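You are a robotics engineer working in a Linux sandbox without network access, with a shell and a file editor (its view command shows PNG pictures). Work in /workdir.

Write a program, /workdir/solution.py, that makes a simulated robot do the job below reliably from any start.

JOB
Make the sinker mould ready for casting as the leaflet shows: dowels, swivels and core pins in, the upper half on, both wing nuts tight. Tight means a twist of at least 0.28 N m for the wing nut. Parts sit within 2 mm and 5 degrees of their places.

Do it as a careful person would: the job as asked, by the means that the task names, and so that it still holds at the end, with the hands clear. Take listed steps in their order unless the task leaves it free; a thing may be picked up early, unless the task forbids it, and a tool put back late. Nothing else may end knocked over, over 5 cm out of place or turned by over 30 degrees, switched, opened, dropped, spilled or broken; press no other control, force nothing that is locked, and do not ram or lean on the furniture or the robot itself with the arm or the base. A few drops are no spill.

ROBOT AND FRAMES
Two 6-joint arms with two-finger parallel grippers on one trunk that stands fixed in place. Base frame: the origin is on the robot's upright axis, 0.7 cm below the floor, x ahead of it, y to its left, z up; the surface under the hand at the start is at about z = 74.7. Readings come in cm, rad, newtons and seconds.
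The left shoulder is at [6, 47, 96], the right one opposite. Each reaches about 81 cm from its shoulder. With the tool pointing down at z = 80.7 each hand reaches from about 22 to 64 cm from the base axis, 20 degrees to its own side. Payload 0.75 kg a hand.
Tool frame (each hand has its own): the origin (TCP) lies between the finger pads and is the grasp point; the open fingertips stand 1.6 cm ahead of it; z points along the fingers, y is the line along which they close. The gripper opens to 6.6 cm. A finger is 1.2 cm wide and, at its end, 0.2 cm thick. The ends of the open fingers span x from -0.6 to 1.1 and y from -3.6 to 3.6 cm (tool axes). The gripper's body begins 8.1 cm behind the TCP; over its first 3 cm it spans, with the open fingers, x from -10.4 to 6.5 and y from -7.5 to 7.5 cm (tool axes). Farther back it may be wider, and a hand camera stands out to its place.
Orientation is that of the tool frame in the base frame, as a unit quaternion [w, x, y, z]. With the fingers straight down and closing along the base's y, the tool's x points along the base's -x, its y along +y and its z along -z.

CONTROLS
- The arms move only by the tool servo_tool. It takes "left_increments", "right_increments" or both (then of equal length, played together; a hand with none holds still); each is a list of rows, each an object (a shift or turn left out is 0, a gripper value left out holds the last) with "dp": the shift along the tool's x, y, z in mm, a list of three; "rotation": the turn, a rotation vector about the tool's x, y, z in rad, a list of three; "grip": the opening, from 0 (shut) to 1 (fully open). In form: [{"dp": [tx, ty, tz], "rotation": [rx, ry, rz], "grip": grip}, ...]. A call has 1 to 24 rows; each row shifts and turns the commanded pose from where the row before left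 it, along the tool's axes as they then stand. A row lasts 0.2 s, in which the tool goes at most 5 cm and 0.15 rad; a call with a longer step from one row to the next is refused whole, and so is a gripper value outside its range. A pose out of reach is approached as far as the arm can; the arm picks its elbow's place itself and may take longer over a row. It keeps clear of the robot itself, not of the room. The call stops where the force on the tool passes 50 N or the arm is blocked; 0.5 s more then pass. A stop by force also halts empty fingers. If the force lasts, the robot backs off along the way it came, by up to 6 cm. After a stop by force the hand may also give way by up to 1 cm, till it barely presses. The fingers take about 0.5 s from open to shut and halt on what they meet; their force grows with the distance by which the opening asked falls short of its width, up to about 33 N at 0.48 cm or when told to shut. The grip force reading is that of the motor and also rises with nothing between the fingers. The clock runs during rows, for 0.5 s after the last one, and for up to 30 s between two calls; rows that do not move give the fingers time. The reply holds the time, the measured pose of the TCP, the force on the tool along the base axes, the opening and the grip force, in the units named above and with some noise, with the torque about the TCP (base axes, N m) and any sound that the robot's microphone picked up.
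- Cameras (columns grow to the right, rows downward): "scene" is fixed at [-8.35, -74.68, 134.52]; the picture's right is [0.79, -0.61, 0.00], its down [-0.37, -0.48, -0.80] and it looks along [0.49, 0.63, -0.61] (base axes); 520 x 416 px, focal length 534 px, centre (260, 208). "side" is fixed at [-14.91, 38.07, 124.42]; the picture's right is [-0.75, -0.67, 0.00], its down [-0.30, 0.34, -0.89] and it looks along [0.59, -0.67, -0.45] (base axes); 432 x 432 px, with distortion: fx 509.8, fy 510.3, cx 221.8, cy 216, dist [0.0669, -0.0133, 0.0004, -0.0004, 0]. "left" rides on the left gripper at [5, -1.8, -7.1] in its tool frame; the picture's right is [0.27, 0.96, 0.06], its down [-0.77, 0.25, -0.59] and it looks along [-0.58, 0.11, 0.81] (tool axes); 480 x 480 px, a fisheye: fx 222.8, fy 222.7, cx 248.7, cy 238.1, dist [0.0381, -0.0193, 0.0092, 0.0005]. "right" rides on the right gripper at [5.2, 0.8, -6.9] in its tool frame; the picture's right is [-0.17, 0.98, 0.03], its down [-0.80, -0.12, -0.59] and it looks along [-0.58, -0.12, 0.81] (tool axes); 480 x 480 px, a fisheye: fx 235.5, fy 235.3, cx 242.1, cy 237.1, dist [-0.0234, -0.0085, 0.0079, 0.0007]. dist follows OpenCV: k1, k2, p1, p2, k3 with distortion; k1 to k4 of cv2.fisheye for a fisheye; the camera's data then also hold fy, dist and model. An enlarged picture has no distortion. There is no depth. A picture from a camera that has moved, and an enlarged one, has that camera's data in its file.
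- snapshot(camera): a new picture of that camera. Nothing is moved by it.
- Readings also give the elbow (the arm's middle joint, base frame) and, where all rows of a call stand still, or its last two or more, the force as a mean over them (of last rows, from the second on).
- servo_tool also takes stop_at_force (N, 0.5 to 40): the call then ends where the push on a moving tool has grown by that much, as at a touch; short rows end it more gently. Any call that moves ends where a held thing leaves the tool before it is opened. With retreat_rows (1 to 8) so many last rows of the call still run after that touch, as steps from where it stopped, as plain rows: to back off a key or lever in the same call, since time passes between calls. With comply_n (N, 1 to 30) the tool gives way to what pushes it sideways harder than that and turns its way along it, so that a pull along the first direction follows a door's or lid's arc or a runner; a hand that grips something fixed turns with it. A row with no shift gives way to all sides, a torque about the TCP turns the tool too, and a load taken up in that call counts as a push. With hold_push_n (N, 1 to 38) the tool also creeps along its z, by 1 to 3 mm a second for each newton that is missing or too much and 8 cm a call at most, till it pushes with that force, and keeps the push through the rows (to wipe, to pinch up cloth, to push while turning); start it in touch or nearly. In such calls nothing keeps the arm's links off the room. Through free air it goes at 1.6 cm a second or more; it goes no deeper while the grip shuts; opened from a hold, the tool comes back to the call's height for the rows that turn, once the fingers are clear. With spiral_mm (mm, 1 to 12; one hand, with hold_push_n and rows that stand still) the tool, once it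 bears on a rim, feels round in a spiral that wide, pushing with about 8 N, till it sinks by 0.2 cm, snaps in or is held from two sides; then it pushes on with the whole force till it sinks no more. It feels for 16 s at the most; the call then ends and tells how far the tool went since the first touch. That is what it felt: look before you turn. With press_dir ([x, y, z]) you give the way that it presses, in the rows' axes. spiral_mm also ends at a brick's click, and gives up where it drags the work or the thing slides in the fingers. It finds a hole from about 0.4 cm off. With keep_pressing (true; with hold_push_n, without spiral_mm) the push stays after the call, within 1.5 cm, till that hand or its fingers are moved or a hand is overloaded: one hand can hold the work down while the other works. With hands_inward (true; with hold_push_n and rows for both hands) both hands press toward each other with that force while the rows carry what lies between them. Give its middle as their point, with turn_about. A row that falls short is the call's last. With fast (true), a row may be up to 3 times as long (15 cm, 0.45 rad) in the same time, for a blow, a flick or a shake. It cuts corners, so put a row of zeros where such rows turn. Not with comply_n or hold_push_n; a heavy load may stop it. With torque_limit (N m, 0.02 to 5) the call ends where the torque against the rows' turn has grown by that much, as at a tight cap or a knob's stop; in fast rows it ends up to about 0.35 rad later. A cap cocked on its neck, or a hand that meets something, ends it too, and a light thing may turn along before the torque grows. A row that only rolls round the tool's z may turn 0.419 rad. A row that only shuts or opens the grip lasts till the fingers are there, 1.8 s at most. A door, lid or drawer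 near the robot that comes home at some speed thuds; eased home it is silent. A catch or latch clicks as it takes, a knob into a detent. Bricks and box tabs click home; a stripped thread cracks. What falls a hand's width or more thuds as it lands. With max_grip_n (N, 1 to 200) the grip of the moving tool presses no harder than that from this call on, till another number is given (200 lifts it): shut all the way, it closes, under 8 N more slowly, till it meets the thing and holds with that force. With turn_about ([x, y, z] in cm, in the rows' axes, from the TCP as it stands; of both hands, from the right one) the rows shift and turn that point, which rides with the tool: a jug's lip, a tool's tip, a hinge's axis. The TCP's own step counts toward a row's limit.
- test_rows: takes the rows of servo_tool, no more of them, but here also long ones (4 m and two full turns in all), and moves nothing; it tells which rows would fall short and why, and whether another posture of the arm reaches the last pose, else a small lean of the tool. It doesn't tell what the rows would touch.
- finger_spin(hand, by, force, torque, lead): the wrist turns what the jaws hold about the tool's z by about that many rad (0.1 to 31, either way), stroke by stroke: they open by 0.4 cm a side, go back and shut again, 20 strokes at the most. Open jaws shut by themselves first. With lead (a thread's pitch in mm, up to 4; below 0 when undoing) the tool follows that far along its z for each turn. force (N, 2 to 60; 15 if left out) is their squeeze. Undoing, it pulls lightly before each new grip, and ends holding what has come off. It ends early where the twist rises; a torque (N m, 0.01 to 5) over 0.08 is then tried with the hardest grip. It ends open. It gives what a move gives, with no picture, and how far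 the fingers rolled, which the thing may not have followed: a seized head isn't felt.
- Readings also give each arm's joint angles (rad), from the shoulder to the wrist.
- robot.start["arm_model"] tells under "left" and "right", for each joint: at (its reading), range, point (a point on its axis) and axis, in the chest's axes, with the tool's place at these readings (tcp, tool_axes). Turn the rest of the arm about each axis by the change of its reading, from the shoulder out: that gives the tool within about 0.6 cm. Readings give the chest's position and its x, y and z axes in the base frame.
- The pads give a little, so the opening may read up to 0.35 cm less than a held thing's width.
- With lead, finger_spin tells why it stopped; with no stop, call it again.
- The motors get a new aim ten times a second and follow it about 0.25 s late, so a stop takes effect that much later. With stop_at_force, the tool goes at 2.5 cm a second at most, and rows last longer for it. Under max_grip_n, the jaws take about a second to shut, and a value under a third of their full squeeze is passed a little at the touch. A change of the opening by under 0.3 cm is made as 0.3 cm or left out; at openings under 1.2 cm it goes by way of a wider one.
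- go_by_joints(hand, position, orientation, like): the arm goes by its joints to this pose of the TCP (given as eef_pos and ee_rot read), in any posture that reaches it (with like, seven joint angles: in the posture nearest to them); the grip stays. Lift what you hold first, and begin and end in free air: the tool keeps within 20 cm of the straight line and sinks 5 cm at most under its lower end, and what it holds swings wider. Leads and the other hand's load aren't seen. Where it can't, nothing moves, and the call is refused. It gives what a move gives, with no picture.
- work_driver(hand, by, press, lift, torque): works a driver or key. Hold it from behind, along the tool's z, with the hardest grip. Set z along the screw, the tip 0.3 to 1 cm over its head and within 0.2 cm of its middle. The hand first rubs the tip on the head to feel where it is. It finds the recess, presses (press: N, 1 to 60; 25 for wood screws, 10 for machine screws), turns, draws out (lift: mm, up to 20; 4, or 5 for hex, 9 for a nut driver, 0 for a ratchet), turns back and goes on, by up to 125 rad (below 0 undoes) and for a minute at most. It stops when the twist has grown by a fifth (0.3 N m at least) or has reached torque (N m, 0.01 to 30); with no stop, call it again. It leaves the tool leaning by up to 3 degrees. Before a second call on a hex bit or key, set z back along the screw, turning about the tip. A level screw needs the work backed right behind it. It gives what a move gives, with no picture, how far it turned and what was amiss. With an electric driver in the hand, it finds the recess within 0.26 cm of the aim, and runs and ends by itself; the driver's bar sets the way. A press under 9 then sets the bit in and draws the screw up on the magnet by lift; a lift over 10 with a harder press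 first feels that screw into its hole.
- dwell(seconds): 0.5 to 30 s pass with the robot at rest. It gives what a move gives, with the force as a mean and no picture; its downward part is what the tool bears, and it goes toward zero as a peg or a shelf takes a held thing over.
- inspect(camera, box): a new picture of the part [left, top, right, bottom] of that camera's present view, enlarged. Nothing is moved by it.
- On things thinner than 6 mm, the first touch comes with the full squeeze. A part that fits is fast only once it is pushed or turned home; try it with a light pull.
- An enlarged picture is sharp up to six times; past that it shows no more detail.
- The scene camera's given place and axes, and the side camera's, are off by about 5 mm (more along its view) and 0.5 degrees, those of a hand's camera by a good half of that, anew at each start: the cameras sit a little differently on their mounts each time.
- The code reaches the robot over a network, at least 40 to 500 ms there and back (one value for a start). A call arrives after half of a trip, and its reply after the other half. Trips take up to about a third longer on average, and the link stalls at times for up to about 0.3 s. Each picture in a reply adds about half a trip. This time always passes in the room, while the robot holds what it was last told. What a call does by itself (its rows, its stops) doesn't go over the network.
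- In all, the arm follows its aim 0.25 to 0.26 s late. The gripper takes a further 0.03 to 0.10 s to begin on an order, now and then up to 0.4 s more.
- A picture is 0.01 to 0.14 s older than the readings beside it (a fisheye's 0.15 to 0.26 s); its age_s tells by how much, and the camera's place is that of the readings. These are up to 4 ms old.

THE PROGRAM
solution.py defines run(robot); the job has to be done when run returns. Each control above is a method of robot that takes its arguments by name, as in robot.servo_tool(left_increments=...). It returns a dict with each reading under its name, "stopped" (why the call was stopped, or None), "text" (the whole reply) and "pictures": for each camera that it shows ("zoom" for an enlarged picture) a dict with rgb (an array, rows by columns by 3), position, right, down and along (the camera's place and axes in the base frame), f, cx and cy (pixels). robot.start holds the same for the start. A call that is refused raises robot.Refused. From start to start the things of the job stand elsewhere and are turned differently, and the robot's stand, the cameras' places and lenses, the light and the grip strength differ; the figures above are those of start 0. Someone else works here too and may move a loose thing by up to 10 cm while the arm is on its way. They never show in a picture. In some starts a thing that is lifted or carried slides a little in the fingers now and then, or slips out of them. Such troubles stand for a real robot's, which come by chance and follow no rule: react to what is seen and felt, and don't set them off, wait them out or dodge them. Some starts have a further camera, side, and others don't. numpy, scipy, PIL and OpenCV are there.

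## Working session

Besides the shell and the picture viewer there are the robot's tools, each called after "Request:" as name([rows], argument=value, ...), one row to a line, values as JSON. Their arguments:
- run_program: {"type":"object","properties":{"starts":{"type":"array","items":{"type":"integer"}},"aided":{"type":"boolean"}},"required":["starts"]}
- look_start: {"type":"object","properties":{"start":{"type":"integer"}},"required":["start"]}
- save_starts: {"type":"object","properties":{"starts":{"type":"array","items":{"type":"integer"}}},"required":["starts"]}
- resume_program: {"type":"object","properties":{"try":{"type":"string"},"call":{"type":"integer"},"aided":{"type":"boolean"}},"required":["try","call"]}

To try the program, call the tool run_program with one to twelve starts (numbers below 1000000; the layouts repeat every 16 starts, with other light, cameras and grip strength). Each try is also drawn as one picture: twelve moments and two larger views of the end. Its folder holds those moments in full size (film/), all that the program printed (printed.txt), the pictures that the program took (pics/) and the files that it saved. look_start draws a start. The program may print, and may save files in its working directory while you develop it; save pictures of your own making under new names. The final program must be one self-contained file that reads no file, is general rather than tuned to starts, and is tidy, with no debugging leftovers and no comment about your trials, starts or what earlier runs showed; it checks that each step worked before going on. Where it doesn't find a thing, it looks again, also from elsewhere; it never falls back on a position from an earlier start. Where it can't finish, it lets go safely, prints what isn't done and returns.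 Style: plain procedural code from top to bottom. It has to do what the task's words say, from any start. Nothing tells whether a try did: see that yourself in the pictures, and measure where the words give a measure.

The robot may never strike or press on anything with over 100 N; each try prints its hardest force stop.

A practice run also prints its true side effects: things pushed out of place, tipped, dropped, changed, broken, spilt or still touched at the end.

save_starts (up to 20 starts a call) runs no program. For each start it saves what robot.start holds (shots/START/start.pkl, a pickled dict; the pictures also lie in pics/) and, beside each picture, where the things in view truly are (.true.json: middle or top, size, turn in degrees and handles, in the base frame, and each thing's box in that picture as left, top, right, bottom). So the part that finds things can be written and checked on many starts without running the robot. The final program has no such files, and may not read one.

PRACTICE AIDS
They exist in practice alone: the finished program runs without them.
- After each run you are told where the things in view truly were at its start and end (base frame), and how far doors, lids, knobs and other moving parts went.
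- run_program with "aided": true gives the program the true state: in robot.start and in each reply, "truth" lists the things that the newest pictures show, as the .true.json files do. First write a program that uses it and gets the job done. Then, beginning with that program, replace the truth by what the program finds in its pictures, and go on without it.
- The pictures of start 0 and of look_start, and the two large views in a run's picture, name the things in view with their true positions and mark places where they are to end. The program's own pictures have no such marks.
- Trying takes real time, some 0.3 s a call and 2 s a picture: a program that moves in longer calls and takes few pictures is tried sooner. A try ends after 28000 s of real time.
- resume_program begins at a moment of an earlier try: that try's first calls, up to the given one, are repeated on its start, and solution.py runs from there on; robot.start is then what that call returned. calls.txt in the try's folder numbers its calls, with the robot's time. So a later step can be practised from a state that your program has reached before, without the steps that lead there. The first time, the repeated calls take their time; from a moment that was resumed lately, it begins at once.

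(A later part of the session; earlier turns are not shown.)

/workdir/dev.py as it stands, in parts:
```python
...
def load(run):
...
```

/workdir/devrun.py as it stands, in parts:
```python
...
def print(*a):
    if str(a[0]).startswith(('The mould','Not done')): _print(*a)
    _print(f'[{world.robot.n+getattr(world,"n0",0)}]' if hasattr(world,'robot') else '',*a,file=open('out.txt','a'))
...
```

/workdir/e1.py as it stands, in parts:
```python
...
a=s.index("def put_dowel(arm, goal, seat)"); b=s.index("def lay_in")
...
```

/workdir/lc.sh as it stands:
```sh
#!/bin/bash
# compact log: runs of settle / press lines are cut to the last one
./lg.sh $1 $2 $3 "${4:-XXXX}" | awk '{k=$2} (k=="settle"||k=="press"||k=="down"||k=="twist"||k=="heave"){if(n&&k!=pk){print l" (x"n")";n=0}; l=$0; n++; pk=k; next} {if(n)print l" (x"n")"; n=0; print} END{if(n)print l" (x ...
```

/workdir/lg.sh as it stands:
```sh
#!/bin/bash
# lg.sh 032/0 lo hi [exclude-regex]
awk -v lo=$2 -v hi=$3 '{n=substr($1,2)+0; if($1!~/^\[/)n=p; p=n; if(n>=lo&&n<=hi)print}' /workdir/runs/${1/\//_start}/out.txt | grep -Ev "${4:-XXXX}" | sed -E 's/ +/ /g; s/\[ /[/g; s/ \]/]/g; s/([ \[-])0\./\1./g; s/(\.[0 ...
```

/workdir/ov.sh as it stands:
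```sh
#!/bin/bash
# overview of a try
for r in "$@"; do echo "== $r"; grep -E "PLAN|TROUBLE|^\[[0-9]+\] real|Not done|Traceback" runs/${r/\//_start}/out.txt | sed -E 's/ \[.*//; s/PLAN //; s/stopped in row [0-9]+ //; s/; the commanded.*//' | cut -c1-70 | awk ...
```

```bash
cd /workdir && W=1300 ./ov.sh 036/8 036/10 036/11 036/14 036/18; ./lc.sh 036/4 284 400 "mould|convey|settle"
```

```text
== 036/8
[114] dowel left 0.19 final 0.75 | [175] dowel right 0.19 final 0.75 | [234] swivel left 0.12 final 0.83 | [263] swivel right 0.2 final 0.83 | [297] swivel left 12.89 final 4.21 | [332] core pin right 0.02 final 1.34 | [359] core pin right 0.2 final 1.34 | [395] core pin left 0.01 final 1.34 | (x2) [510] upper half left 2.93 relay 5.37 | [551] upper half left 1.0 final 5.37 | [553] TROUBLE the upper half is not where it was | [586] upper half left 2.21 final 5.37 | [627] wing nut right 0.13 final 1.58 | [754] wing nut right 1.43 relay 1.58 | [771] wing nut left 0.13 final 1.58 | [902] real 1561 cpu 101 | 
== 036/10
[124] dowel left 0.1 final 0.72 | [179] TROUBLE no hand can bring the dowel to its place | [219] dowel right 0.32 final 0.72 | [269] swivel left 0.05 final 0.8 | [272] TROUBLE the swivel is not where it was | [279] swivel left 0.05 final 0.8 | [307] swivel right 0.2 final 0.8 | [332] swivel left 2.31 final 1.17 | [357] core pin right 0.0 final 1.29 | [408] core pin left 0.07 final 1.29 | [452] upper half left 0.49 final 5.18 | [493] wing nut left 0.05 final 1.53 | [607] wing nut right 0.1 final 1.53 | [728] real 1292 cpu 61 | 
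== 036/11
[124] dowel left 0.0 final 0.82 | (x2) [248] swivel left 0.1 final 0.91 | [275] swivel left 0.18 final 0.91 | [302] swivel left 0.4 final 4.6 | [331] core pin right 0.18 final 1.47 | [369] core pin right 1.3 relay 1.47 | [388] core pin left 0.0 final 1.47 | [433] upper half left 0.05 final 5.87 | [470] wing nut left 0.0 final 1.73 | [574] wing nut left 1.11 final 3.94 | [698] real 1388 cpu 91 | 
== 036/14
[128] dowel right 0.1 final 0.84 | [192] dowel right 0.98 final 0.84 | [252] swivel right 0.05 final 0.94 | [277] swivel left 0.07 final 0.94 | [304] swivel left 0.41 final 0.94 | [333] core pin right 0.0 final 1.51 | [375] core pin left 6.44 relay 0.32 | [403] core pin left 0.0 final 1.51 | [468] upper half left 1.66 final 6.03 | [509] wing nut right 0.05 final 1.78 | [638] wing nut left 0.07 final 1.78 | [763] real 1407 cpu 73 | 
== 036/18
[125] dowel left 0.04 final 0.83 | [190] dowel left 0.87 final 0.83 | [250] swivel left 0.02 final 0.93 | [276] swivel right 0.08 final 0.93 | [309] swivel left 0.3 final 0.93 | [341] core pin right 0.0 final 1.49 | [375] core pin right 0.01 final 1.49 | [418] core pin right 0.0 final 1.49 | [473] core pin right 0.07 final 1.49 | [532] swivel right 2.18 final 1.35 | [578] upper half left 0.29 final 5.96 | [624] wing nut right 0.21 final 1.76 | [764] wing nut left 0.64 final 4.0 | [897] real 1506 cpu 77 | 
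[284] top [.026 .072 1.659] .87 .04 (T [52.6 .2 77.7] -162.0 0)
[284] PLAN swivel right .01 final .88 [.28 .66 1.63 .2 .85 -1.11] [.65 .85 1.14 . 1.11 .64] [5.9 -1.7]
[287] seen swivel [23.843 -3.176 -2.348] [-.056 .044 . -. .001 .008] .58
[289] seen swivel [23.845 -3.187 -2.348] [.002 -.011 -.001 -.001 -.001 -.013] .64
[294] gripped .76 .88 [.031 .038 .047] [.003 -.055 -.041 .014 .002 .]
[296] held [.056 -.04 .013 .001 .004 .003] .88 .88 .76 w [.064 .022 -.018] (T [48.8 -31.3 77.8] -15.0 1)
[298] held [-.024 .027 .009 -.001 .007 .002] .89 .89 .76 w [-.027 .025 -.006] (T [49.5 -13.2 80.2] -87.0 1)
[303] release [-.013 .047 .487 .006 .003 -.001] .44
[308] sits swivel [.029 .09 -.001 -.001 -.027 .] .72 (T [49.5 -13.2 77.5] -87.0 0)
[308] PLAN swivel right .06 final .88 [.69 .46 2.06 -.29 .61 -1.7] [.76 .91 1.03 -.09 1.09 -2.34] [-. -2.5]
[311] seen swivel [17.174 -15.105 -2.348] [.046 -.03 -. . -. -.021] .58
[313] seen swivel [17.183 -15.131 -2.349] [.009 -.026 -.001 .003 -.001 .036] .74
[318] gripped .76 .88 [.013 .063 -.004] [.184 -.073 .024 .006 -.002 -.004]
[320] held [.005 -.027 .006 -.001 .002 .003] .96 .96 .76 w [-.021 .018 -.005] (T [36.8 -25.5 78.1] -115.0 0)
[322] held [-.021 -.035 .017 -.004 .008 .004] .95 .95 .76 w [-.035 -.017 -.021] (T [49.0 -7.4 79.7] -87.0 1)
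[329] release [.014 .05 .455 .008 . -.006] .4
[334] sits swivel [.004 .064 -.001 -.002 .001 -.024] .69 (T [49.1 -7.4 77.5] -87.0 0)
[334] PLAN swivel right .65 final .88 [.52 1.1 .78 .41 1.02 -.91] [.88 1. .89 -.3 1.04 1.01] [-5.9 -2.]
[336] seen swivel [2.2 6.207 -2.349] [-.027 .053 -. -.001 -.001 -.026] .57
[338] seen swivel [2.233 6.197 -2.348] [.033 -.01 . .003 .007 .022] .58
[343] gripped .76 .88 [-.02 .013 .055] [-.032 .019 -.08 .004 .001 -.002]
[345] held [-.042 -.01 -.007 -.004 .018 .003] .82 .82 .76 w [-.03 .022 .024] (T [57.2 -9.3 77.8] -17.0 1)
[347] held [.019 -.016 .021 -.008 -.002 .001] .83 .83 .76 w [.016 -.008 -.027] (T [49.1 -1.6 80.3] -87.0 2)
[357] release [-.055 .02 .603 -.003 .007 .004] .44
[362] sits swivel [.007 .163 -. .001 .157 .046] .74 (T [48.9 -1.5 77.5] -84.0 45)
[362] TROUBLE no hand can bring the swivel to its place
[364] candidate swivel .67
[366] seen swivel [-5.904 -1.957 .439] [-.212 -.156 -. -.001 -. -.079] .4
[366] candidate swivel .64
[368] seen swivel [-5.931 -1.87 .439] [-.151 .013 . . . .09] .38
```

```bash
cd /workdir && for s in 4 6 7 8 10 11 12 14 15 17 18 21; do echo "== $s"; ./lg.sh 036/$s 0 2000 | grep -E "PLAN swivel|release|sits swivel" | awk '/PLAN/{p=$0;next} /release/{r=$0;next} /sits/{ if(p!=""){split(p,a," "); printf "%s %s %s | ", a[4],a[5],a[7]; sub(/.*release/,"",r); printf "%s | ", r}; sub(/sits swivel/,""); print; p=""}' | head -6 | sed -E "s/[',]//g"; done
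```

```text
== 4
right .01 .88 |  [-.013 .047 .487 .006 .003 -.001] .44 | [308]  [.029 .09 -.001 -.001 -.027 .] .72 (T [49.5 -13.2 77.5] -87.0 0)
right .06 .88 |  [.014 .05 .455 .008 . -.006] .4 | [334]  [.004 .064 -.001 -.002 .001 -.024] .69 (T [49.1 -7.4 77.5] -87.0 0)
right .65 .88 |  [-.055 .02 .603 -.003 .007 .004] .44 | [362]  [.007 .163 -. .001 .157 .046] .74 (T [48.9 -1.5 77.5] -84.0 45)
== 6
right .0 .9 |  [.058 .012 .433 -.001 -. -.001] .36 | [280]  [-.05 -.017 . -.002 -.541 .103] .5 (T [50.4 -16.0 76.2] 76.0 45)
right .03 .9 |  [-.1 .017 1.016 .015 .028 .005] .44 | [626]  [.002 .119 -. .001 -.44 .008] .44 (T [50.5 -16.1 76.2] 77.0 45)
right .01 .9 |  [-.193 .193 .894 .006 .012 -.004] .44 | [983]  [-.813 .276 -. -.003 .113 -.048] .49 (T [50.7 -16.1 76.2] 76.0 45)
right 12.74 1.31 |  [-.193 .193 .894 .006 .012 -.004] .44 | [1260]  [.012 -.12 -.001 .003 -.013 .022] .83 (T [50.3 -16.1 76.2] 77.0 0)
right .07 .9 |  [-.012 -.036 .387 -. .004 .001] .32 | [1557]  [-.044 -.127 -.001 -. -.037 .008] .86 (T [51.7 -10.2 76.2] -104.0 0)
== 7
right .0 .92 |  [.059 -.034 .381 -.007 -.004 -.003] .36 | [338]  [-.009 -.076 -.002 .003 -.015 .019] .85 (T [45.7 -22.7 76.1] 76.0 0)
right .0 .92 |  [-.01 .034 .432 -.003 -.002 -.001] .4 | [371]  [.006 .045 -.002 .002 -.026 .013] .75 (T [47.4 -16.8 76.1] 76.0 0)
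right .02 .92 |  [-.074 -.033 .498 -.002 .001 .004] .4 | [401]  [-.007 .009 -. .008 .239 .022] .83 (T [44.2 -28.6 76.1] -104.0 45)
== 8
left .12 .83 |  [.05 -.013 .464 .002 -.001 .002] .4 | [263]  [.074 -.027 -.001 -.001 .007 .008] .77 (T [51.6 6.0 75.9] 86.0 0)
right .2 .83 |  [.031 .03 .424 -. -.004 -.001] .32 | [297]  [-.07 .006 -.001 . -.009 -.001] .84 (T [50.7 -5.1 75.9] 86.0 0)
left 12.89 4.21 |  [-.03 .076 .346 -.006 .001 .002] .36 | [332]  [.022 -.054 -.002 .001 .006 .013] .87 (T [51.1 .4 75.9] 86.0 0)
[488]  [-.032 -.041 -.001 -.002 -.01 .003] .84 (T [50.7 -5.1 75.9] 86.0 0)
[492]  [.016 -.018 -. -. .003 .002] .79 (T [51.6 6.0 75.9] 86.0 0)
[495]  [-.003 -.054 -.001 -.002 .012 .01] .8 (T [51.1 .4 75.9] 86.0 0)
== 10
left .05 .8 |  [-.007 .079 .39 .003 -.002 .001] .32 | [307]  [-.03 .056 -.002 -.001 -.001 -.005] .88 (T [49.4 7.6 75.6] -99.0 0)
right .2 .8 |  [-.052 -.005 .456 .002 .009 .001] .32 | [332]  [-.014 -.012 -.002 . -.01 -.028] .8 (T [47.7 -3.0 75.6] -100.0 0)
left 2.31 1.17 |  [-.037 -.019 .228 -.006 .001 -.003] .28 | [357]  [-.018 -.048 -.002 .001 .017 -.004] .85 (T [48.5 2.3 75.6] 81.0 0)
[438]  [.002 -.031 . -.013 -.017 -.017] .74 (T [47.7 -3.0 75.6] -100.0 0)
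[442]  [-.023 -.036 -.002 -.001 .004 -.004] .78 (T [48.5 2.3 75.6] 81.0 0)
[445]  [-.006 .061 -.001 . .005 -.004] .79 (T [49.4 7.6 75.6] -99.0 0)
== 11
left .1 .91 |  [-.014 .014 .422 .002 -. -.004] .44 | [275]  [-.013 .01 -.001 .002 -.002 -.003] .79 (T [36.9 20.8 76.8] 99.0 0)
left .18 .91 |  [-.008 -.056 .357 -.006 .001 -.001] .36 | [302]  [.003 -.109 -.001 . -.011 -.008] .85 (T [38.8 8.9 76.8] -81.0 0)
left .4 4.6 |  [.002 -.068 .462 -.01 .011 -.003] .44 | [331]  [-.036 -.053 -.002 .001 -.003 .005] .79 (T [37.8 14.9 76.8] 100.0 0)
[421]  [-.008 -.077 -.001 -.001 -.004 .005] .72 (T [37.8 14.9 76.8] 100.0 0)
[424]  [-.01 -.007 -. -.002 .028 -.006] .72 (T [36.9 20.8 76.8] 99.0 0)
[427]  [.003 -.102 -.002 . .005 -.008] .82 (T [38.8 8.9 76.8] -81.0 0)
== 12
right .58 4.35 |  [-.038 -.062 .354 -.008 -.006 .001] .28 | [293]  [-.003 -.054 -.002 .001 -.011 -.009] .88 (T [52.1 -3.3 76.1] -100.0 0)
right 1.28 .86 |  [-.068 .031 .55 .002 .003 -.001] .4 | [331]  [-.009 .102 -.001 -.004 .322 .026] .84 
right .07 .86 |  [-.057 -.03 .535 .008 -.001 .001] .44 | [494]  [-. .008 -.001 . .273 .003] .84 (T [51.2 -9.0 76.1] -100.0 45)
right .1 .86 |  [-.092 .019 .824 .026 -.003 .002] .4 | [909]  [.023 .165 -.001 .01 .314 .006] .85 (T [51.4 -9.1 76.1] -99.0 45)
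right 14.0 4.35 |  [-.092 .019 .824 .026 -.003 .002] .4 | [1068]  [.022 .165 -.001 .009 .322 .006] .9 (T [51.4 -9.1 76.1] -99.0 45)
right 14.1 4.35 |  [-.092 .019 .824 .026 -.003 .002] .4 | [1238]  [.137 .096 -.001 .007 .263 .008] .84 (T [51.4 -9.1 76.1] -99.0 45)
== 14
right .05 .94 |  [-.031 -.044 .423 -.003 -.004 .001] .44 | [277]  [.002 -.029 -.002 . -.003 .003] .91 (T [49.0 -6.9 76.0] 90.0 0)
left .07 .94 |  [.04 .02 .493 -.003 -.001 .003] .44 | [304]  [.002 .022 -.001 .016 -.002 .048] .89 (T [49.2 5.6 76.0] 92.0 0)
left .41 .94 |  [.021 .069 .145 .004 -.002 .001] .0 | [333]  [-.001 .079 -.003 .001 -.001 -.01] .87 (T [49.2 -.7 76.0] -91.0 0)
[454]  [.003 .036 -.001 . .018 .04] .86 (T [49.2 5.6 76.0] 92.0 0)
[458]  [-.022 .073 -.001 -.002 .002 -.008] .85 (T [49.2 -.7 76.0] -91.0 0)
[461]  [-.003 -.036 -.001 -. .004 .004] .87 (T [49.0 -6.9 76.0] 90.0 0)
== 15
left .01 .89 |  [.031 -.012 .404 .001 -. -.004] .4 | [314]  [.052 .056 -.001 .001 -. -.002] .79 (T [42.7 5.1 77.3] -100.0 0)
left .01 .89 |  [-.016 .019 .392 -.003 -.005 -.002] .36 | [338]  [.025 .032 -.001 . -.006 -.01] .86 (T [43.7 10.9 77.3] -100.0 0)
right .12 .89 |  [-.026 .009 .466 .007 . .003] .36 | [368]  [-.017 -.001 -.001 -.002 -.021 .006] .68 (T [41.6 -.7 77.3] 80.0 0)
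[432]  [.029 .06 -.001 . .036 -.002] .85 (T [42.7 5.1 77.3] -100.0 0)
[435]  [.007 .018 -.001 -.001 .033 -.012] .85 (T [43.7 10.9 77.3] -100.0 0)
[439]  [-.017 -.01 . -.013 -.005 .016] .68 (T [41.6 -.7 77.3] 80.0 0)
== 17
left .0 .85 |  [-.021 -.054 .372 -.002 .004 .001] .36 | [291]  [.005 -.082 -.001 .001 .019 .002] .79 (T [41.8 6.7 77.3] 90.0 0)
left .01 .85 |  [.061 -.006 .339 .001 -.004 -.004] .32 | [316]  [.014 -.002 -.001 .006 -.268 .024] .84 (T [41.9 12.4 77.3] 92.0 15)
left 12.39 4.3 |  [.046 .053 .437 -.006 .001 -.] .4 | [346]  [. -.17 -.001 -.009 -.318 -.064] .8 (T [41.7 12.4 77.3] -93.0 45)
left .4 4.3 |  [.016 -.057 .358 -.012 .005 .002] .4 | [646]  [.011 -.079 -.001 .005 .01 .019] .78 (T [41.9 1.1 77.3] -89.0 0)
== 18
left .02 .93 |  [.005 .023 .043 -.002 -.004 .007] .0 | [276]  [-.005 .077 -.001 .001 -.002 -.009] .84 (T [47.5 7.6 77.4] -86.0 0)
right .08 .93 |  [-.036 .087 .485 .006 .008 .001] .44 | [309]  [-.024 .074 -.001 . .003 .003] .84 (T [48.4 -4.7 77.4] 94.0 0)
left .3 .93 |  [-.028 .017 .343 .004 -.008 -.004] .28 | [341]  [-.02 .005 -.002 .001 .001 -.001] .87 (T [47.9 1.5 77.4] -86.0 0)
[525]  [-.007 .006 -.002 -.001 .001 -.001] .75 (T [47.9 1.5 77.4] -86.0 0)
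[528]  [-.008 .029 -. .001 -.166 .001] .7 (T [47.5 7.6 77.4] -86.0 0)
[532]  [.033 .186 -.002 -.001 -.029 .031] .75 (T [48.6 -4.8 77.4] 96.0 0)
== 21
left .02 .83 |  [-.005 .051 .496 .003 -.003 -.003] .44 | [271]  [.023 -.202 -. . -.238 .01] .8 (T [46.4 7.2 77.3] -85.0 45)
left .02 .83 |  [.214 .2 .797 .006 -.028 -.003] .32 | [663]  [-.041 .015 -.001 . -.352 -.] .79 (T [46.7 7.3 77.3] -86.0 45)
left .58 4.17 |  [.015 -.004 .389 .002 .001 -.003] .36 | [984]  [-.024 .166 -.001 -.014 .012 -.018] .77 (T [47.2 1.8 77.3] 93.0 0)
left 2.19 1.21 |  [.082 -.006 .138 .013 -.008 .002] .0 | [1024]  [-.041 .902 . -.031 -.309 .156] .85 (T [47.5 7.4 77.3] -75.0 45)
right .32 .83 |  [-.038 -. .31 .006 .004 .003] .2 | [1051]  [-.047 -.182 -.001 . -.003 -.] .75 (T [47.2 -3.7 77.3] 94.0 0)
right 2.06 1.21 |  [.012 .024 .189 .011 .007 .003] .04 | [1077]  [.014 -.039 -.001 .005 -.016 .032] .77 (T [47.3 -3.8 77.3] 96.0 0)
```

```bash
cd /workdir && cat src/d_shapes.py src/e_room.py
```

```text
# ---------------------------------------------------------------- shapes
# An outline gives the edges that show from the point `eye`, one row each: point, direction and a sign, which is 1
# where the left side is the lighter one, -1 where it is the darker one and 0 where that is open.

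def line(start, end, count, sign=0):
    start, end = np.array(start, float), np.array(end, float)
    parts = (np.arange(count)[:, None] + .5) / count
    return np.c_[start + (end - start) * parts, np.tile(unit(end - start), (count, 1)), np.full(count, sign)]


def arc(centre, wide, deep, count, sign=0, start=0., end=2 * np.pi):
    angle = start + (end - start) * (np.arange(count) + .5) / count
    cos, sin, none = np.cos(angle), np.sin(angle), np.zeros(count)
    return np.c_[np.c_[wide * cos, deep * sin, none] + centre, -wide * sin, deep * cos, none, none + sign]


def flanks(eye, start, end, radius, count, sign=0):
    """The two sides of a round rod; the sign is that of its inside."""
    start, end = np.array(start, float), np.array(end, float)
    axis = unit(end - start)
    toward = eye - start - axis * ((eye - start) @ axis)
    near = min(1., radius / (norm(toward) + 1e-9))
    front, side = unit(toward) * radius * near, np.cross(axis, unit(toward)) * radius * np.sqrt(1 - near ** 2)
    return np.r_[line(start + front + side, end + front + side, count, sign),
                 line(end + front - side, start + front - side, count, sign)]


def behind(eye, edge, low, high):
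    """Which edge points a box hides."""
    way = eye - edge[:, :3] + 1e-9
    first, second = (np.array(low) + .02 - edge[:, :3]) / way, (np.array(high) - .02 - edge[:, :3]) / way
    return np.maximum(np.minimum(first, second).max(1), 0) < np.minimum(np.maximum(first, second).min(1), 1)


def mould_outline(eye):
    edge = [line([9.7, 2.81, 0], [-9.7, 2.81, 0], 40), line([-11.4, -5.8, PLATE], [11.4, -5.8, PLATE], 24)]
    for x in (-5.8, 0, 5.8):
        edge += [arc([x, .1, 0], 1.195, 1.195, 26, -1, -1.07, 4.21), line([x + .487, -2.7, 0], [x + .487, -1.1, 0], 6, -1),
                 line([x - .487, -1.1, 0], [x - .487, -2.7, 0], 6, -1)]
    for end in (-1, 1):
        edge += [line([9.8 * end, -2.7, 0], [9.8 * end, 2.7, 0], 14), arc([7.3 * end, 1.9, 0], .405, .405, 16, -1),
                 line([11.59 * end, -5.6, PLATE], [11.59 * end, 3.1, PLATE], 10),
                 flanks(eye, [8.5 * end, 0, .3], [8.5 * end, 0, 3], .4, 6), arc([8.5 * end, 0, STUD_TOP], .3, .3, 8)]
        edge += [line([a * end, -2.81, 0], [b * end, -2.81, 0], 6) for a, b in ((.6, 2.55), (3.25, 5.2), (6.4, 9.7))]
        edge += [arc([10.7 * end, y, -2.15], .335, .335, 10, 1) for y in (-4.8, 2.2)]
        for side in (-1, 1):
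            x = 2.9 * end
            edge += [arc([x, .2, 0], 1, 1.59, 14, -1, 1.57 * side + .3, 1.57 * side + 2.84),
                     line([x + .232 * side, -2.1 - .6 * side, 0], [x + .232 * side, -2.1 + .6 * side, 0], 5, -1),
                     line([x + .232 * side, 2.2 - .3 * side, 0], [x + .232 * side, 2.2 + .3 * side, 0], 3, -1),
                     line([x + .485 * side, -5.3, -.74], [x + .485 * side, -3.9, -.74], 4),
                     line([x - .4, -4.61 + .79 * side, -.74], [x + .4, -4.61 + .79 * side, -.74], 2)]
    edge = np.vstack(edge)
    return edge[~behind(eye, edge, [-9.95, -2.95, PLATE], [9.95, 2.95, 0])]


LEAFLET = apply(spin(0, 1.1), grid([-21, 21], [0, 29.7], [0]))


def leaflet_outline(eye):
    foot, top, other_foot, other_top = LEAFLET / world.size
    return np.r_[line(foot, other_foot, 80), line(foot, .7 * foot + .3 * top, 16),
                 line(other_foot, .7 * other_foot + .3 * other_top, 16)]


def turned(axis, *profile):
    """Corner points of a round body, from pairs of a place along the axis and the radius there."""
    rings = [arc([0, 0, place], radius, radius, 40)[:, :3] for place, radius in profile]
    return np.roll(np.vstack(rings), axis - 2, axis=1)


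def silhouette(eye, solids, spacing, sign=0):
    """The outer edge of several convex bodies."""
    across = unit(np.cross(eye, [.01, .02, 1]))
    plane = np.array([across, np.cross(unit(eye), across)]).T
    loops, edges = [], []
    for solid in solids:
        flat = solid @ plane / (1 - solid @ eye / (eye @ eye))[:, None]
        order = cv2.convexHull(flat.astype(np.float32), returnPoints=False).ravel()
        loops.append(np.c_[solid, flat][np.r_[order, order[0]]])
    for loop in loops:
        sides = np.diff(loop, axis=0)
        lengths = np.r_[0, np.cumsum(norm(sides[:, 3:], axis=1))]
        marks = np.interp(np.arange(spacing / 2, lengths[-1], spacing), lengths, np.arange(len(loop)) * .9999)
        points = loop[marks.astype(int)] + sides[marks.astype(int)] * (marks % 1)[:, None]
        shown = np.ones(len(marks), bool)
        for other in loops:
            if other is not loop:
                normals = unit(np.diff(other[:, [4, 3]], axis=0) * [1, -1])
                shown &= (points[:, 3:] @ normals.T - (other[1:, 3:] * normals).sum(1)).max(1) > .03
        edges.append(np.c_[points[:, :3], unit(sides[marks.astype(int), :3]), np.full(len(marks), sign)][shown])
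    return np.vstack(edges)


DOWEL = [turned(2, (-1.5, .28), (-1.38, .395), (1.38, .395), (1.5, .28))]
BARREL = [turned(1, (-.8, .25), (-.52, .41), (0, .435), (.52, .41), (.8, .25))]
PIN = [turned(1, (-1.5, .55), (-1.33, .7), (1.33, .7), (1.5, .55)), turned(1, (1.5, .15), (6.8, .15))]
WING = np.array([[x, y, z] for x, z in ((.7, .35), (1.39, .72), (1.88, 1.42), (1.81, 1.9), (1.41, 2), (1, 1.6), (.62, .95))
                 for y in (-.17, .17)])
NUT = [turned(2, (0, .85), (1, .675)), WING, WING * [-1, 1, 1]]


def dowel_outline(eye):
    return silhouette(eye, DOWEL, .1)


def dowel_close_outline(eye):
    """With the chamfer on the near end, which shows from close by."""
    end = [arc([0, 0, z * np.sign(eye[2])], radius, radius, int(24 * abs(unit(eye)[2]))) for z, radius in ((1.5, .28), (1.38, .395))]
    return np.vstack([dowel_outline(eye)] + end)


def dowel_top_outline(eye):
    edge = dowel_close_outline(eye)
    return edge[edge[:, 2] > .5]


def swivel_outline(eye):
    rings = np.vstack([arc([0, 1.56 * end, 0], .528, .528, 22, 0, .5 - 1.57 * end, 5.78 - 1.57 * end) for end in (-1, 1)])
    wire = np.pad(.107 * unit(np.cross(rings[:, 3:6], eye - rings[:, :3])), ((0, 0), (0, 4)))
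    return np.r_[rings + wire, rings - wire, silhouette(eye, BARREL, .15)]


def pin_outline(eye):
    return silhouette(eye, PIN, .17)


def pin_ends_outline(eye):
    """Handle and tip alone: near the mould the shiny rod is easily confused with the grooves."""
    rod = silhouette(eye, [turned(1, (6.5, .15), (6.8, .15))], .04)
    return np.r_[silhouette(eye, PIN[:1], .14), rod[rod[:, 1] > 6.79]]


def nut_outline(eye):
    top = [arc([0, 0, 1], radius, radius, 24) for radius in (.4, .675) if unit(eye)[2] > .2]
    return np.vstack([silhouette(eye, NUT, .15)] + top)


def lid_outline(eye):
    edge = [arc([x, .2, LID], .75, .75, 14) for x in (-5.8, -2.9, 0, 2.9, 5.8)]
    for end in (-1, 1):
        edge += [arc([8.5 * end, 0, LID], .44, .44, 16, -1), arc([7.3 * end, 1.9, LID], .41, .41, 16, -1)]
        for x, y, middle, long, short in ((9.8, 2.8, 0, 40, 14), (6.5, .58, -1.95, 20, 4)):
            edge += [line([-x, middle + y * end, LID], [x, middle + y * end, LID], long),
                     line([x * end, middle - y, LID], [x * end, middle + y, LID], short)]
    return np.vstack(edge)


def closed_outline(eye):
    studs = [edge for x in (-8.5, 8.5) for edge in (flanks(eye, [x, 0, LID], [x, 0, 3], .4, 6), arc([x, 0, STUD_TOP], .3, .3, 16))]
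    return np.vstack([lid_outline(eye)] + studs)


# ---------------------------------------------------------------- keeping clear of things

def box(pose, low, high):
    return inv(pose @ frame(np.add(low, high) / 2)), np.subtract(high, low) / 2


def distances(points, boxes):
    """How far each point is outside the nearest box."""
    nearest = np.full(points.shape[:-1], 99.)
    for inward, half in boxes:
        beyond = abs(apply(inward, points)) - half
        nearest = np.minimum(nearest, norm(np.maximum(beyond, 0), axis=-1) + np.minimum(beyond.max(-1), 0))
    return nearest


def swept(poses, points):
    return np.einsum('nij,pj->npi', poses[:, :3, :3], points) + poses[:, None, :3, 3]


def finger(opening, side, depths, across=2):
    """Points on a finger, in tool axes, at these distances from its tip; it tapers toward the tip."""
    depth, wide, thick = grid(depths, np.linspace(0, 1, 2 * across - 1), np.linspace(0, 1, across)).T
    return np.c_[-.17 - .46 * depth + wide * (1.04 + .66 * depth),
                 side * (opening / 2 + thick * np.minimum(.15 + .47 * depth, 3)), TIP - depth]


BODY = np.r_[grid([-10.4, -4.5, 2.5], np.linspace(-7.5, 7.5, 9), [-7.7]), grid([4.5, 6.5], np.linspace(-3, 3, 5), [-7.8]),
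             grid([-10.4, 6.5], [-7.5, 7.5], [-11.1]), grid([-4, 4], [-4, 4], [-16, -23])]


def hand(opening, depths=(0, 3, 6), across=2):
    return np.r_[BODY, finger(opening, 1, depths, across), finger(opening, -1, depths, across)]


def walls(arm):
    """The robot's own stand, with the distance that it keeps from it, and the leaflet."""
    return ([box(arm.base, [-50, -80, 0], [17.6, 80, 90])]
            + [box(pose @ spin(0, 1.1), [-21, 0, -15], [21, 29.7, 0]) for pose in world.leaflet])


def corners(kind, pose, margin=0.):
    points = np.vstack(kind.solids)
    return apply(pose, points + margin * unit(points - points.mean(0)))


def headroom(arm, joints):
    """How far the open hand stays from all that is on the bench, for each set of joint angles."""
    points = swept(tool_at(arm, joints), hand(JAW))
    return np.minimum(points[..., 2] - STUD_TOP - .5, distances(points, walls(arm))).min(1)


def travel(arm, goal, rest=0):
    """Take the empty hand to these joint angles, on an arc that is just high enough."""
    parts = np.linspace(0, 1, 17)[:, None]
    straight = joints_now(arm) + parts * (goal - joints_now(arm))
    ends = np.minimum(headroom(arm, straight[[0, -1]]), 3) - .3
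    needed = np.minimum(ends[0] + 12 * parts, ends[1] + 12 * (1 - parts)).clip(max=3).ravel()
    bows = grid([0], [0, -.1, -.2, -.35, -.55, -.8], [0, -.25, .25, -.5, .5], [0], [0, -.4, .4], [0])
    best = -np.inf, straight
    for bow in sorted(bows, key=norm):
        way = straight + np.sin(np.pi * parts) * bow
        room = (headroom(arm, way) - needed).min()
        if leeway(way).min() >= min(0, leeway(straight).min()) and room > best[0]:
            best = room, way
        if best[0] >= 0:
            break
    arm.aim, arm.lead = arm.aim - arm.lead, np.zeros(6)
    follow(arm, best[1][1:], rest=rest)
```

```bash
cd /workdir && cat show.py; python3 show.py 036/4:362 1 700 && cp tmp/a.png tmp/b1.png; python3 show.py 036/7:401 1 700 && cp tmp/a.png tmp/b2.png;  python3 show.py 036/17:316 1 700 && cp tmp/a.png tmp/b3.png;  python3 show.py 036/17:346 1 700 && cp tmp/a.png tmp/b4.png; python3 -c "
from PIL import Image
ims=[Image.open(f'tmp/b{i}.png') for i in (1,2,3,4)]
W=Image.new('RGB',(1400,1400))
for i,im in enumerate(ims): W.paste(im,(700*(i%2),700*(i//2)))
W.save('tmp/a.png')"
```

```text
"""show.py run sel cols size [callers] : montage of looks with fitted outlines; sel = lo-hi or a,b,c ; several 'run:sel' joined by +"""
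from dv import *
def pics(run,sel,only=None):
    run=glob.glob('runs/'+run)[0]
    L=dev.load(run); fits={}
    for e in L:
        if e[1]=='note' and 'fit' in e[2]: fits.setdefault(e[2]['fit'],[]).append(e[2])
    ims=[]; first=open(run+"/out.txt").readline(); n0=int(first[1:first.index("]")]) if "restored" in first else 0
    ok=lambda n:any(int(s.split('-')[0])<=n<=int(s.split('-')[-1]) for s in sel.split(','))
    for x in views(run):
        if x.by!='side_view' and ok(x.n+n0) and (not only or x.by in only):
            v=V(x); f=sorted(fits.get(x.n,[]),key=lambda f:-f['share'])[:2 if x.by=='scan' else 1]
            ims.append(draw(v,[(getattr(sol,g['outline']),g['pose']) for g in f if g['share']>0],text=f"{run.split('start')[1]}:{x.n+n0} {x.hand[0]} {x.by} "+' '.join('%.2f'%g['share'] for g in f)))
    return ims
if __name__=='__main__':
    a=sys.argv; ims=sum((pics(s.split(':')[0].replace('/','_start'),s.split(':')[1],a[4:]) for s in a[1].split('+')),[])
    print(len(ims)); mont(ims[:30],'tmp/a.png',int(a[2]),int(a[3]))
1
1
1
1
```

View /workdir/tmp/a.png

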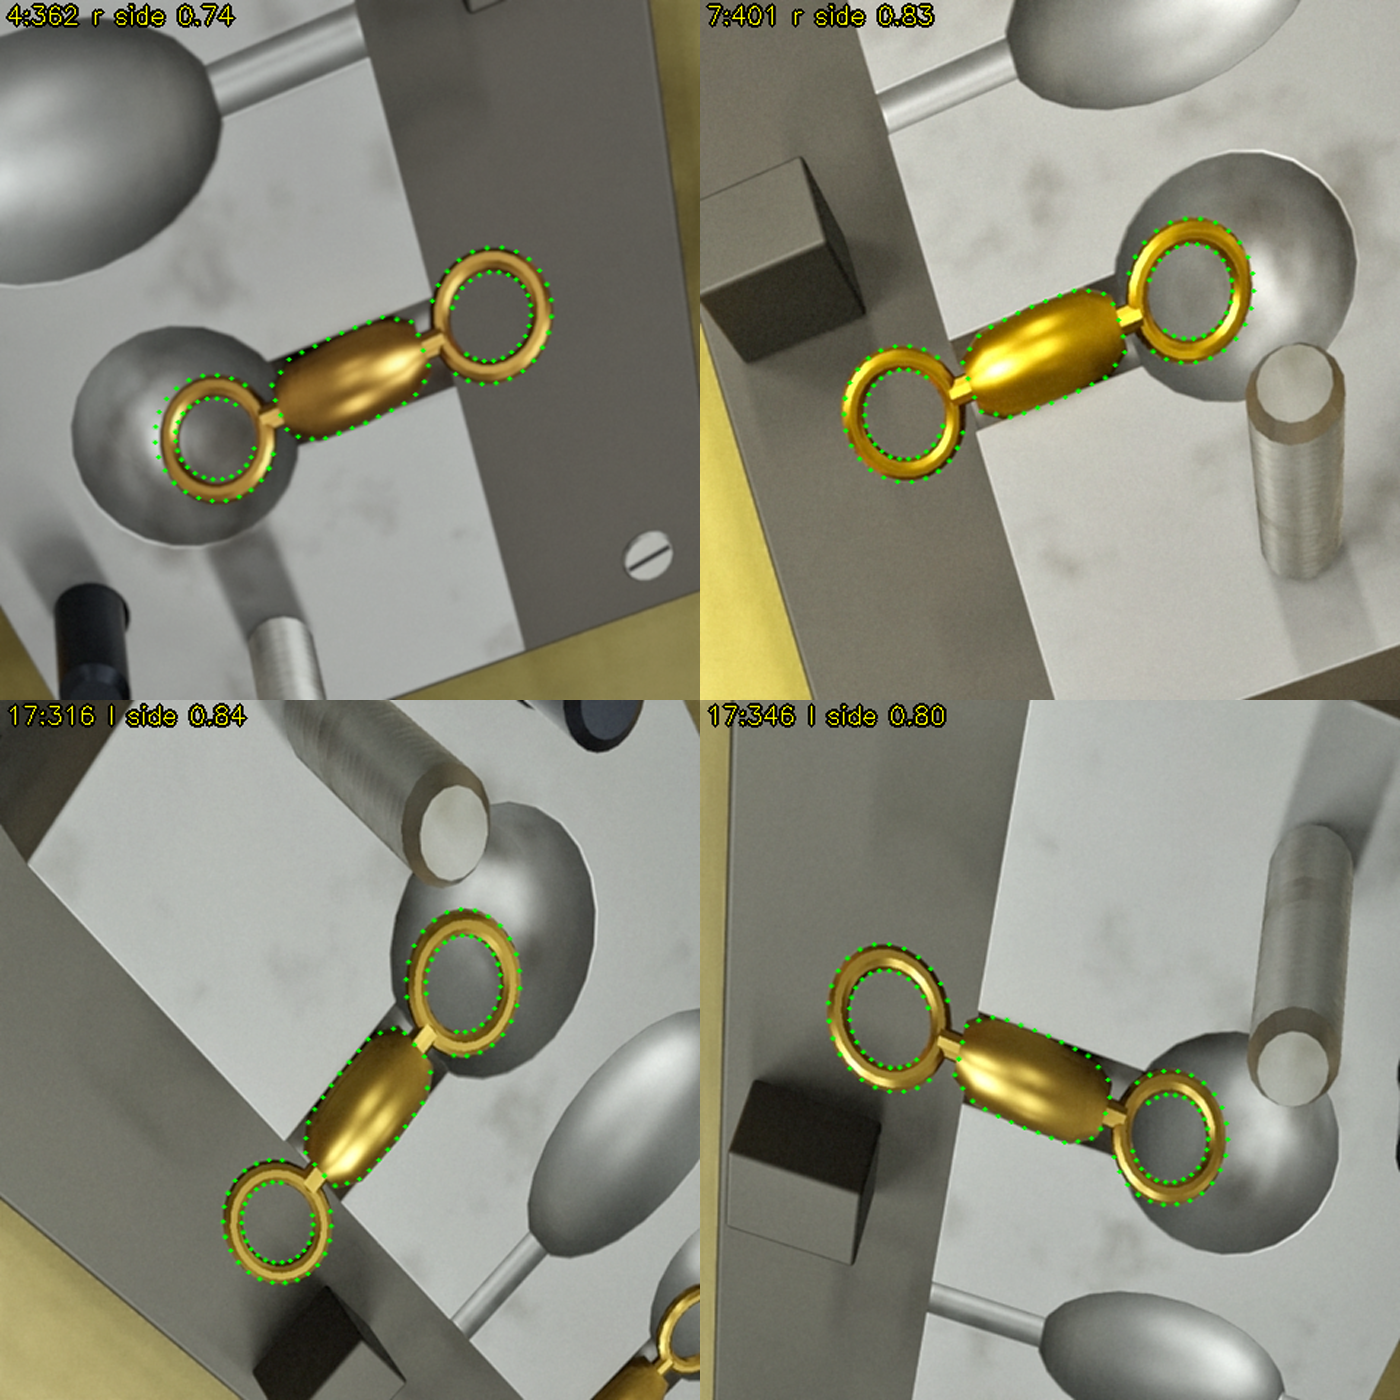

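```bash
cd /workdir && python3 - <<'E'
import glob,json,collections
c=collections.Counter()
ex={}
for f in glob.glob('shots/*/pics/*.true.json'):
    for t in json.load(open(f))['things']:
        c[t['name'],t.get('tilt')]+=1; ex[t['name']]=t
print(sorted(c.items(),key=str)); print(ex['red core pin']); print(ex['brass swivel']); print(len(glob.glob('shots/*')))
E
for s in 8 10 11 14 15 18; do echo "== $s"; ./lg.sh 036/$s 0 2000 | grep -E "PLAN core|release|sits core" | grep -A2 "PLAN core" | grep -v "^--" | sed -E "s/[',]//g" | cut -c1-130; done
```

```text
[(('black dowel pin', 0), 256), (('blue jig pack', 0), 24), (('brass swivel', 0), 384), (('dowel block', 0), 88), (('dowel block', 180), 32), (('dowel block', 90), 8), (('leaflet', 0), 64), (('red core pin', 0), 256), (('red hook tin', 0), 48), (('silver thumb nut', 0), 24), (('upper mould half', 0), 128), (('wing nut', 0), 256)]
{'name': 'red core pin', 'centre': [33.9, -30.4, 74.0], 'size': [1.4, 8.2, 1.4], 'yaw': 67.0, 'tilt': 0, 'foot_top_z': [73.3, 74.7], 'box': [19, 89, 39, 132]}
{'name': 'brass swivel', 'centre': [59.1, -7.0, 73.8], 'size': [1.3, 4.3, 0.9], 'yaw': -17.0, 'tilt': 0, 'foot_top_z': [73.3, 74.2]}
32
== 8
[332] PLAN core pin right .02 final 1.34 [.66 .7 1.6 -.16 .89 1.98] [.76 .97 1.02 .18 .85 .8] [3.2 -4.]
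[354] release [.029 -.135 .107 .014 .009 -.001] .08
[359] sits core pin [-.001 -.064 -.001 -.001 -. -.014] .99 (T [51.0 -2.3 75.9] -95.0 0)
[359] PLAN core pin right .2 final 1.34 [.85 .8 1.47 -.07 1.3 -.02] [.92 1.03 .96 -.31 .67 -1.83] [-2.4 -4.9]
[388] release [.027 -.008 .183 .025 .014 .001] .0
[395] sits core pin [.155 -.123 -. .001 . .06] .7 (T [51.4 3.2 76.0] -89.0 45)
[395] PLAN core pin left .01 final 1.34 [.69 .93 1.09 .39 .81 .55] [.68 .94 1.07 .41 .84 .47] [-3.2 -4.]
[441] release [-.04 -.102 .313 .014 -.001 -.001] .2
[446] sits core pin [-.058 -.199 -. .003 . -.014] .86 (T [51.3 3.3 75.9] -4.0 90)
[446] PLAN core pin left .01 final 1.34 [.68 .94 1.09 .41 .84 .45] [.68 .94 1.07 .41 .84 .47] [-3.2 -4.]
[479] release [.008 .035 .163 .016 -.005 .004] .0
[484] sits core pin [-.055 .022 -.001 -.003 . -.021] .88 (T [51.6 3.2 75.9] 7.0 90)
== 10
[357] PLAN core pin right .0 final 1.29 [.67 .58 1.89 -.07 .65 -.43] [.84 .97 1.03 .19 .83 -2.25] [3.1 -4.4]
[403] release [.056 -.004 .083 .016 -.002 -.003] .0
[408] sits core pin [.029 -.02 -.001 .001 -. .015] .97 (T [48.3 -.4 75.6] -98.0 0)
[408] PLAN core pin left .07 final 1.29 [1.03 .91 1.21 -.04 1.24 -.21] [.85 .93 1.08 -.16 .98 -2.39] [-2.7 -4.6]
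[428] release [.042 -.049 .065 .017 -.005 -.001] .0
[433] sits core pin [.004 -.025 .001 . . .014] .72 (T [49.1 4.9 75.6] -98.0 0)
== 11
[331] PLAN core pin right .18 final 1.47 [.72 .96 1.07 -.23 1.23 -.53] [1.09 1.04 .87 .04 .84 -2.22] [3.4 -5.1]
[355] release [-.039 -.112 .099 .012 .004 .002] .0
[362] sits core pin [-.035 -.084 .001 .004 -. -.017] .99 (T [38.5 11.9 76.9] -82.0 11)
[369] PLAN core pin right 1.3 relay 1.47 [.64 .62 1.73 -. .8 .08] [1.11 .91 1.14 -. 1.1 2.07] [11.9 -12.4]
[388] PLAN core pin left .0 final 1.47 [1.08 .82 1.33 .03 .99 .15] [.79 .51 1.85 .04 .78 -2.15] [-3. -4.9]
[413] release [-.024 -.119 -.034 .012 .001 .001] .0
[418] sits core pin [-.038 -.046 -. -.002 -. -.] .91 (T [37.6 17.9 76.8] -81.0 0)
== 14
[333] PLAN core pin right .0 final 1.51 [.47 .71 1.61 -.12 .91 -2.28] [.73 .92 1.12 .32 .88 .58] [3.5 -4.4]
[362] release [-.041 .024 .15 .025 .013 -.005] .0
[367] sits core pin [.075 -.131 . .001 -. .017] .94 (T [49.2 -3.8 76.0] .0 90)
[375] PLAN core pin left 6.44 relay .32 [.58 1.2 .76 .77 .77 -1.29] [.85 1.05 1.09 .77 1.22 -2.25] [.6 -20.2]
[403] PLAN core pin left .0 final 1.51 [1.06 .86 1.29 .01 .83 -1.66] [.75 .95 1.08 .32 .87 .57] [-3.5 -4.4]
[446] release [.005 -.094 .218 .005 .006 .003] .12
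[451] sits core pin [-.042 .007 .001 .001 . -.017] .9 (T [49.4 2.5 76.0] -91.0 45)
== 15
[368] PLAN core pin right .0 final 1.43 [.51 .61 1.73 -.03 .82 -1.86] [.93 .88 1.16 .19 .82 -2.25] [3.3 -4.8]
[388] release [.03 -.049 .054 .022 .008 -.008] .0
[395] sits core pin [.062 -.031 .002 .003 -. .004] .93 (T [42.3 2.1 77.3] -99.0 0)
[395] PLAN core pin right .19 final 1.43 [.76 .59 1.84 .44 .6 1.77] [1.08 1.03 .9 -.29 .83 -1.77] [-2.6 -5.1]
[422] release [.064 -.018 .072 .016 . -.009] .0
[429] sits core pin [-.052 .04 .002 .006 -. -.012] .84 (T [43.4 8.0 77.3] -100.0 0)
== 18
[341] PLAN core pin right .0 final 1.49 [.65 .86 1.23 .04 1.04 -2.23] [.74 .93 1.05 .37 .95 .54] [3.5 -4.4]
[370] release [-.016 -.073 .121 .009 .002 -.] .0
[375] sits core pin [.133 -.048 .001 .003 . .08] .91 (T [48.3 -1.6 77.5] -81.0 45)
[375] PLAN core pin right .01 final 1.49 [.79 .91 1.06 .2 .92 .6] [.8 .91 1.07 .18 .91 .7] [3.4 -4.5]
[412] release [-.083 .017 .107 .02 -. -.007] .0
[418] sits core pin [.078 -.041 .001 .004 -. .045] .93 (T [48.3 -1.6 77.5] -76.0 83)
[418] PLAN core pin right .0 final 1.49 [.74 .94 1.04 .38 .97 .49] [.74 .93 1.05 .37 .95 .54] [3.5 -4.4]
[468] release [-.067 -.104 .252 .011 -.002 -.01] .0
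[473] sits core pin [-.061 .069 .002 .005 -. -.015] .88 (T [48.4 -1.6 77.4] 4.0 90)
[473] PLAN core pin right .07 final 1.49 [.69 .51 1.96 -.17 .81 -.67] [.89 .97 .99 .14 .78 -2.32] [-2.7 -5.2]
[515] release [-.071 -.088 .225 .013 .01 .001] .08
[522] sits core pin [.02 .069 .002 .008 . .004] .9 (T [47.9 4.5 77.4] -85.0 45)
```

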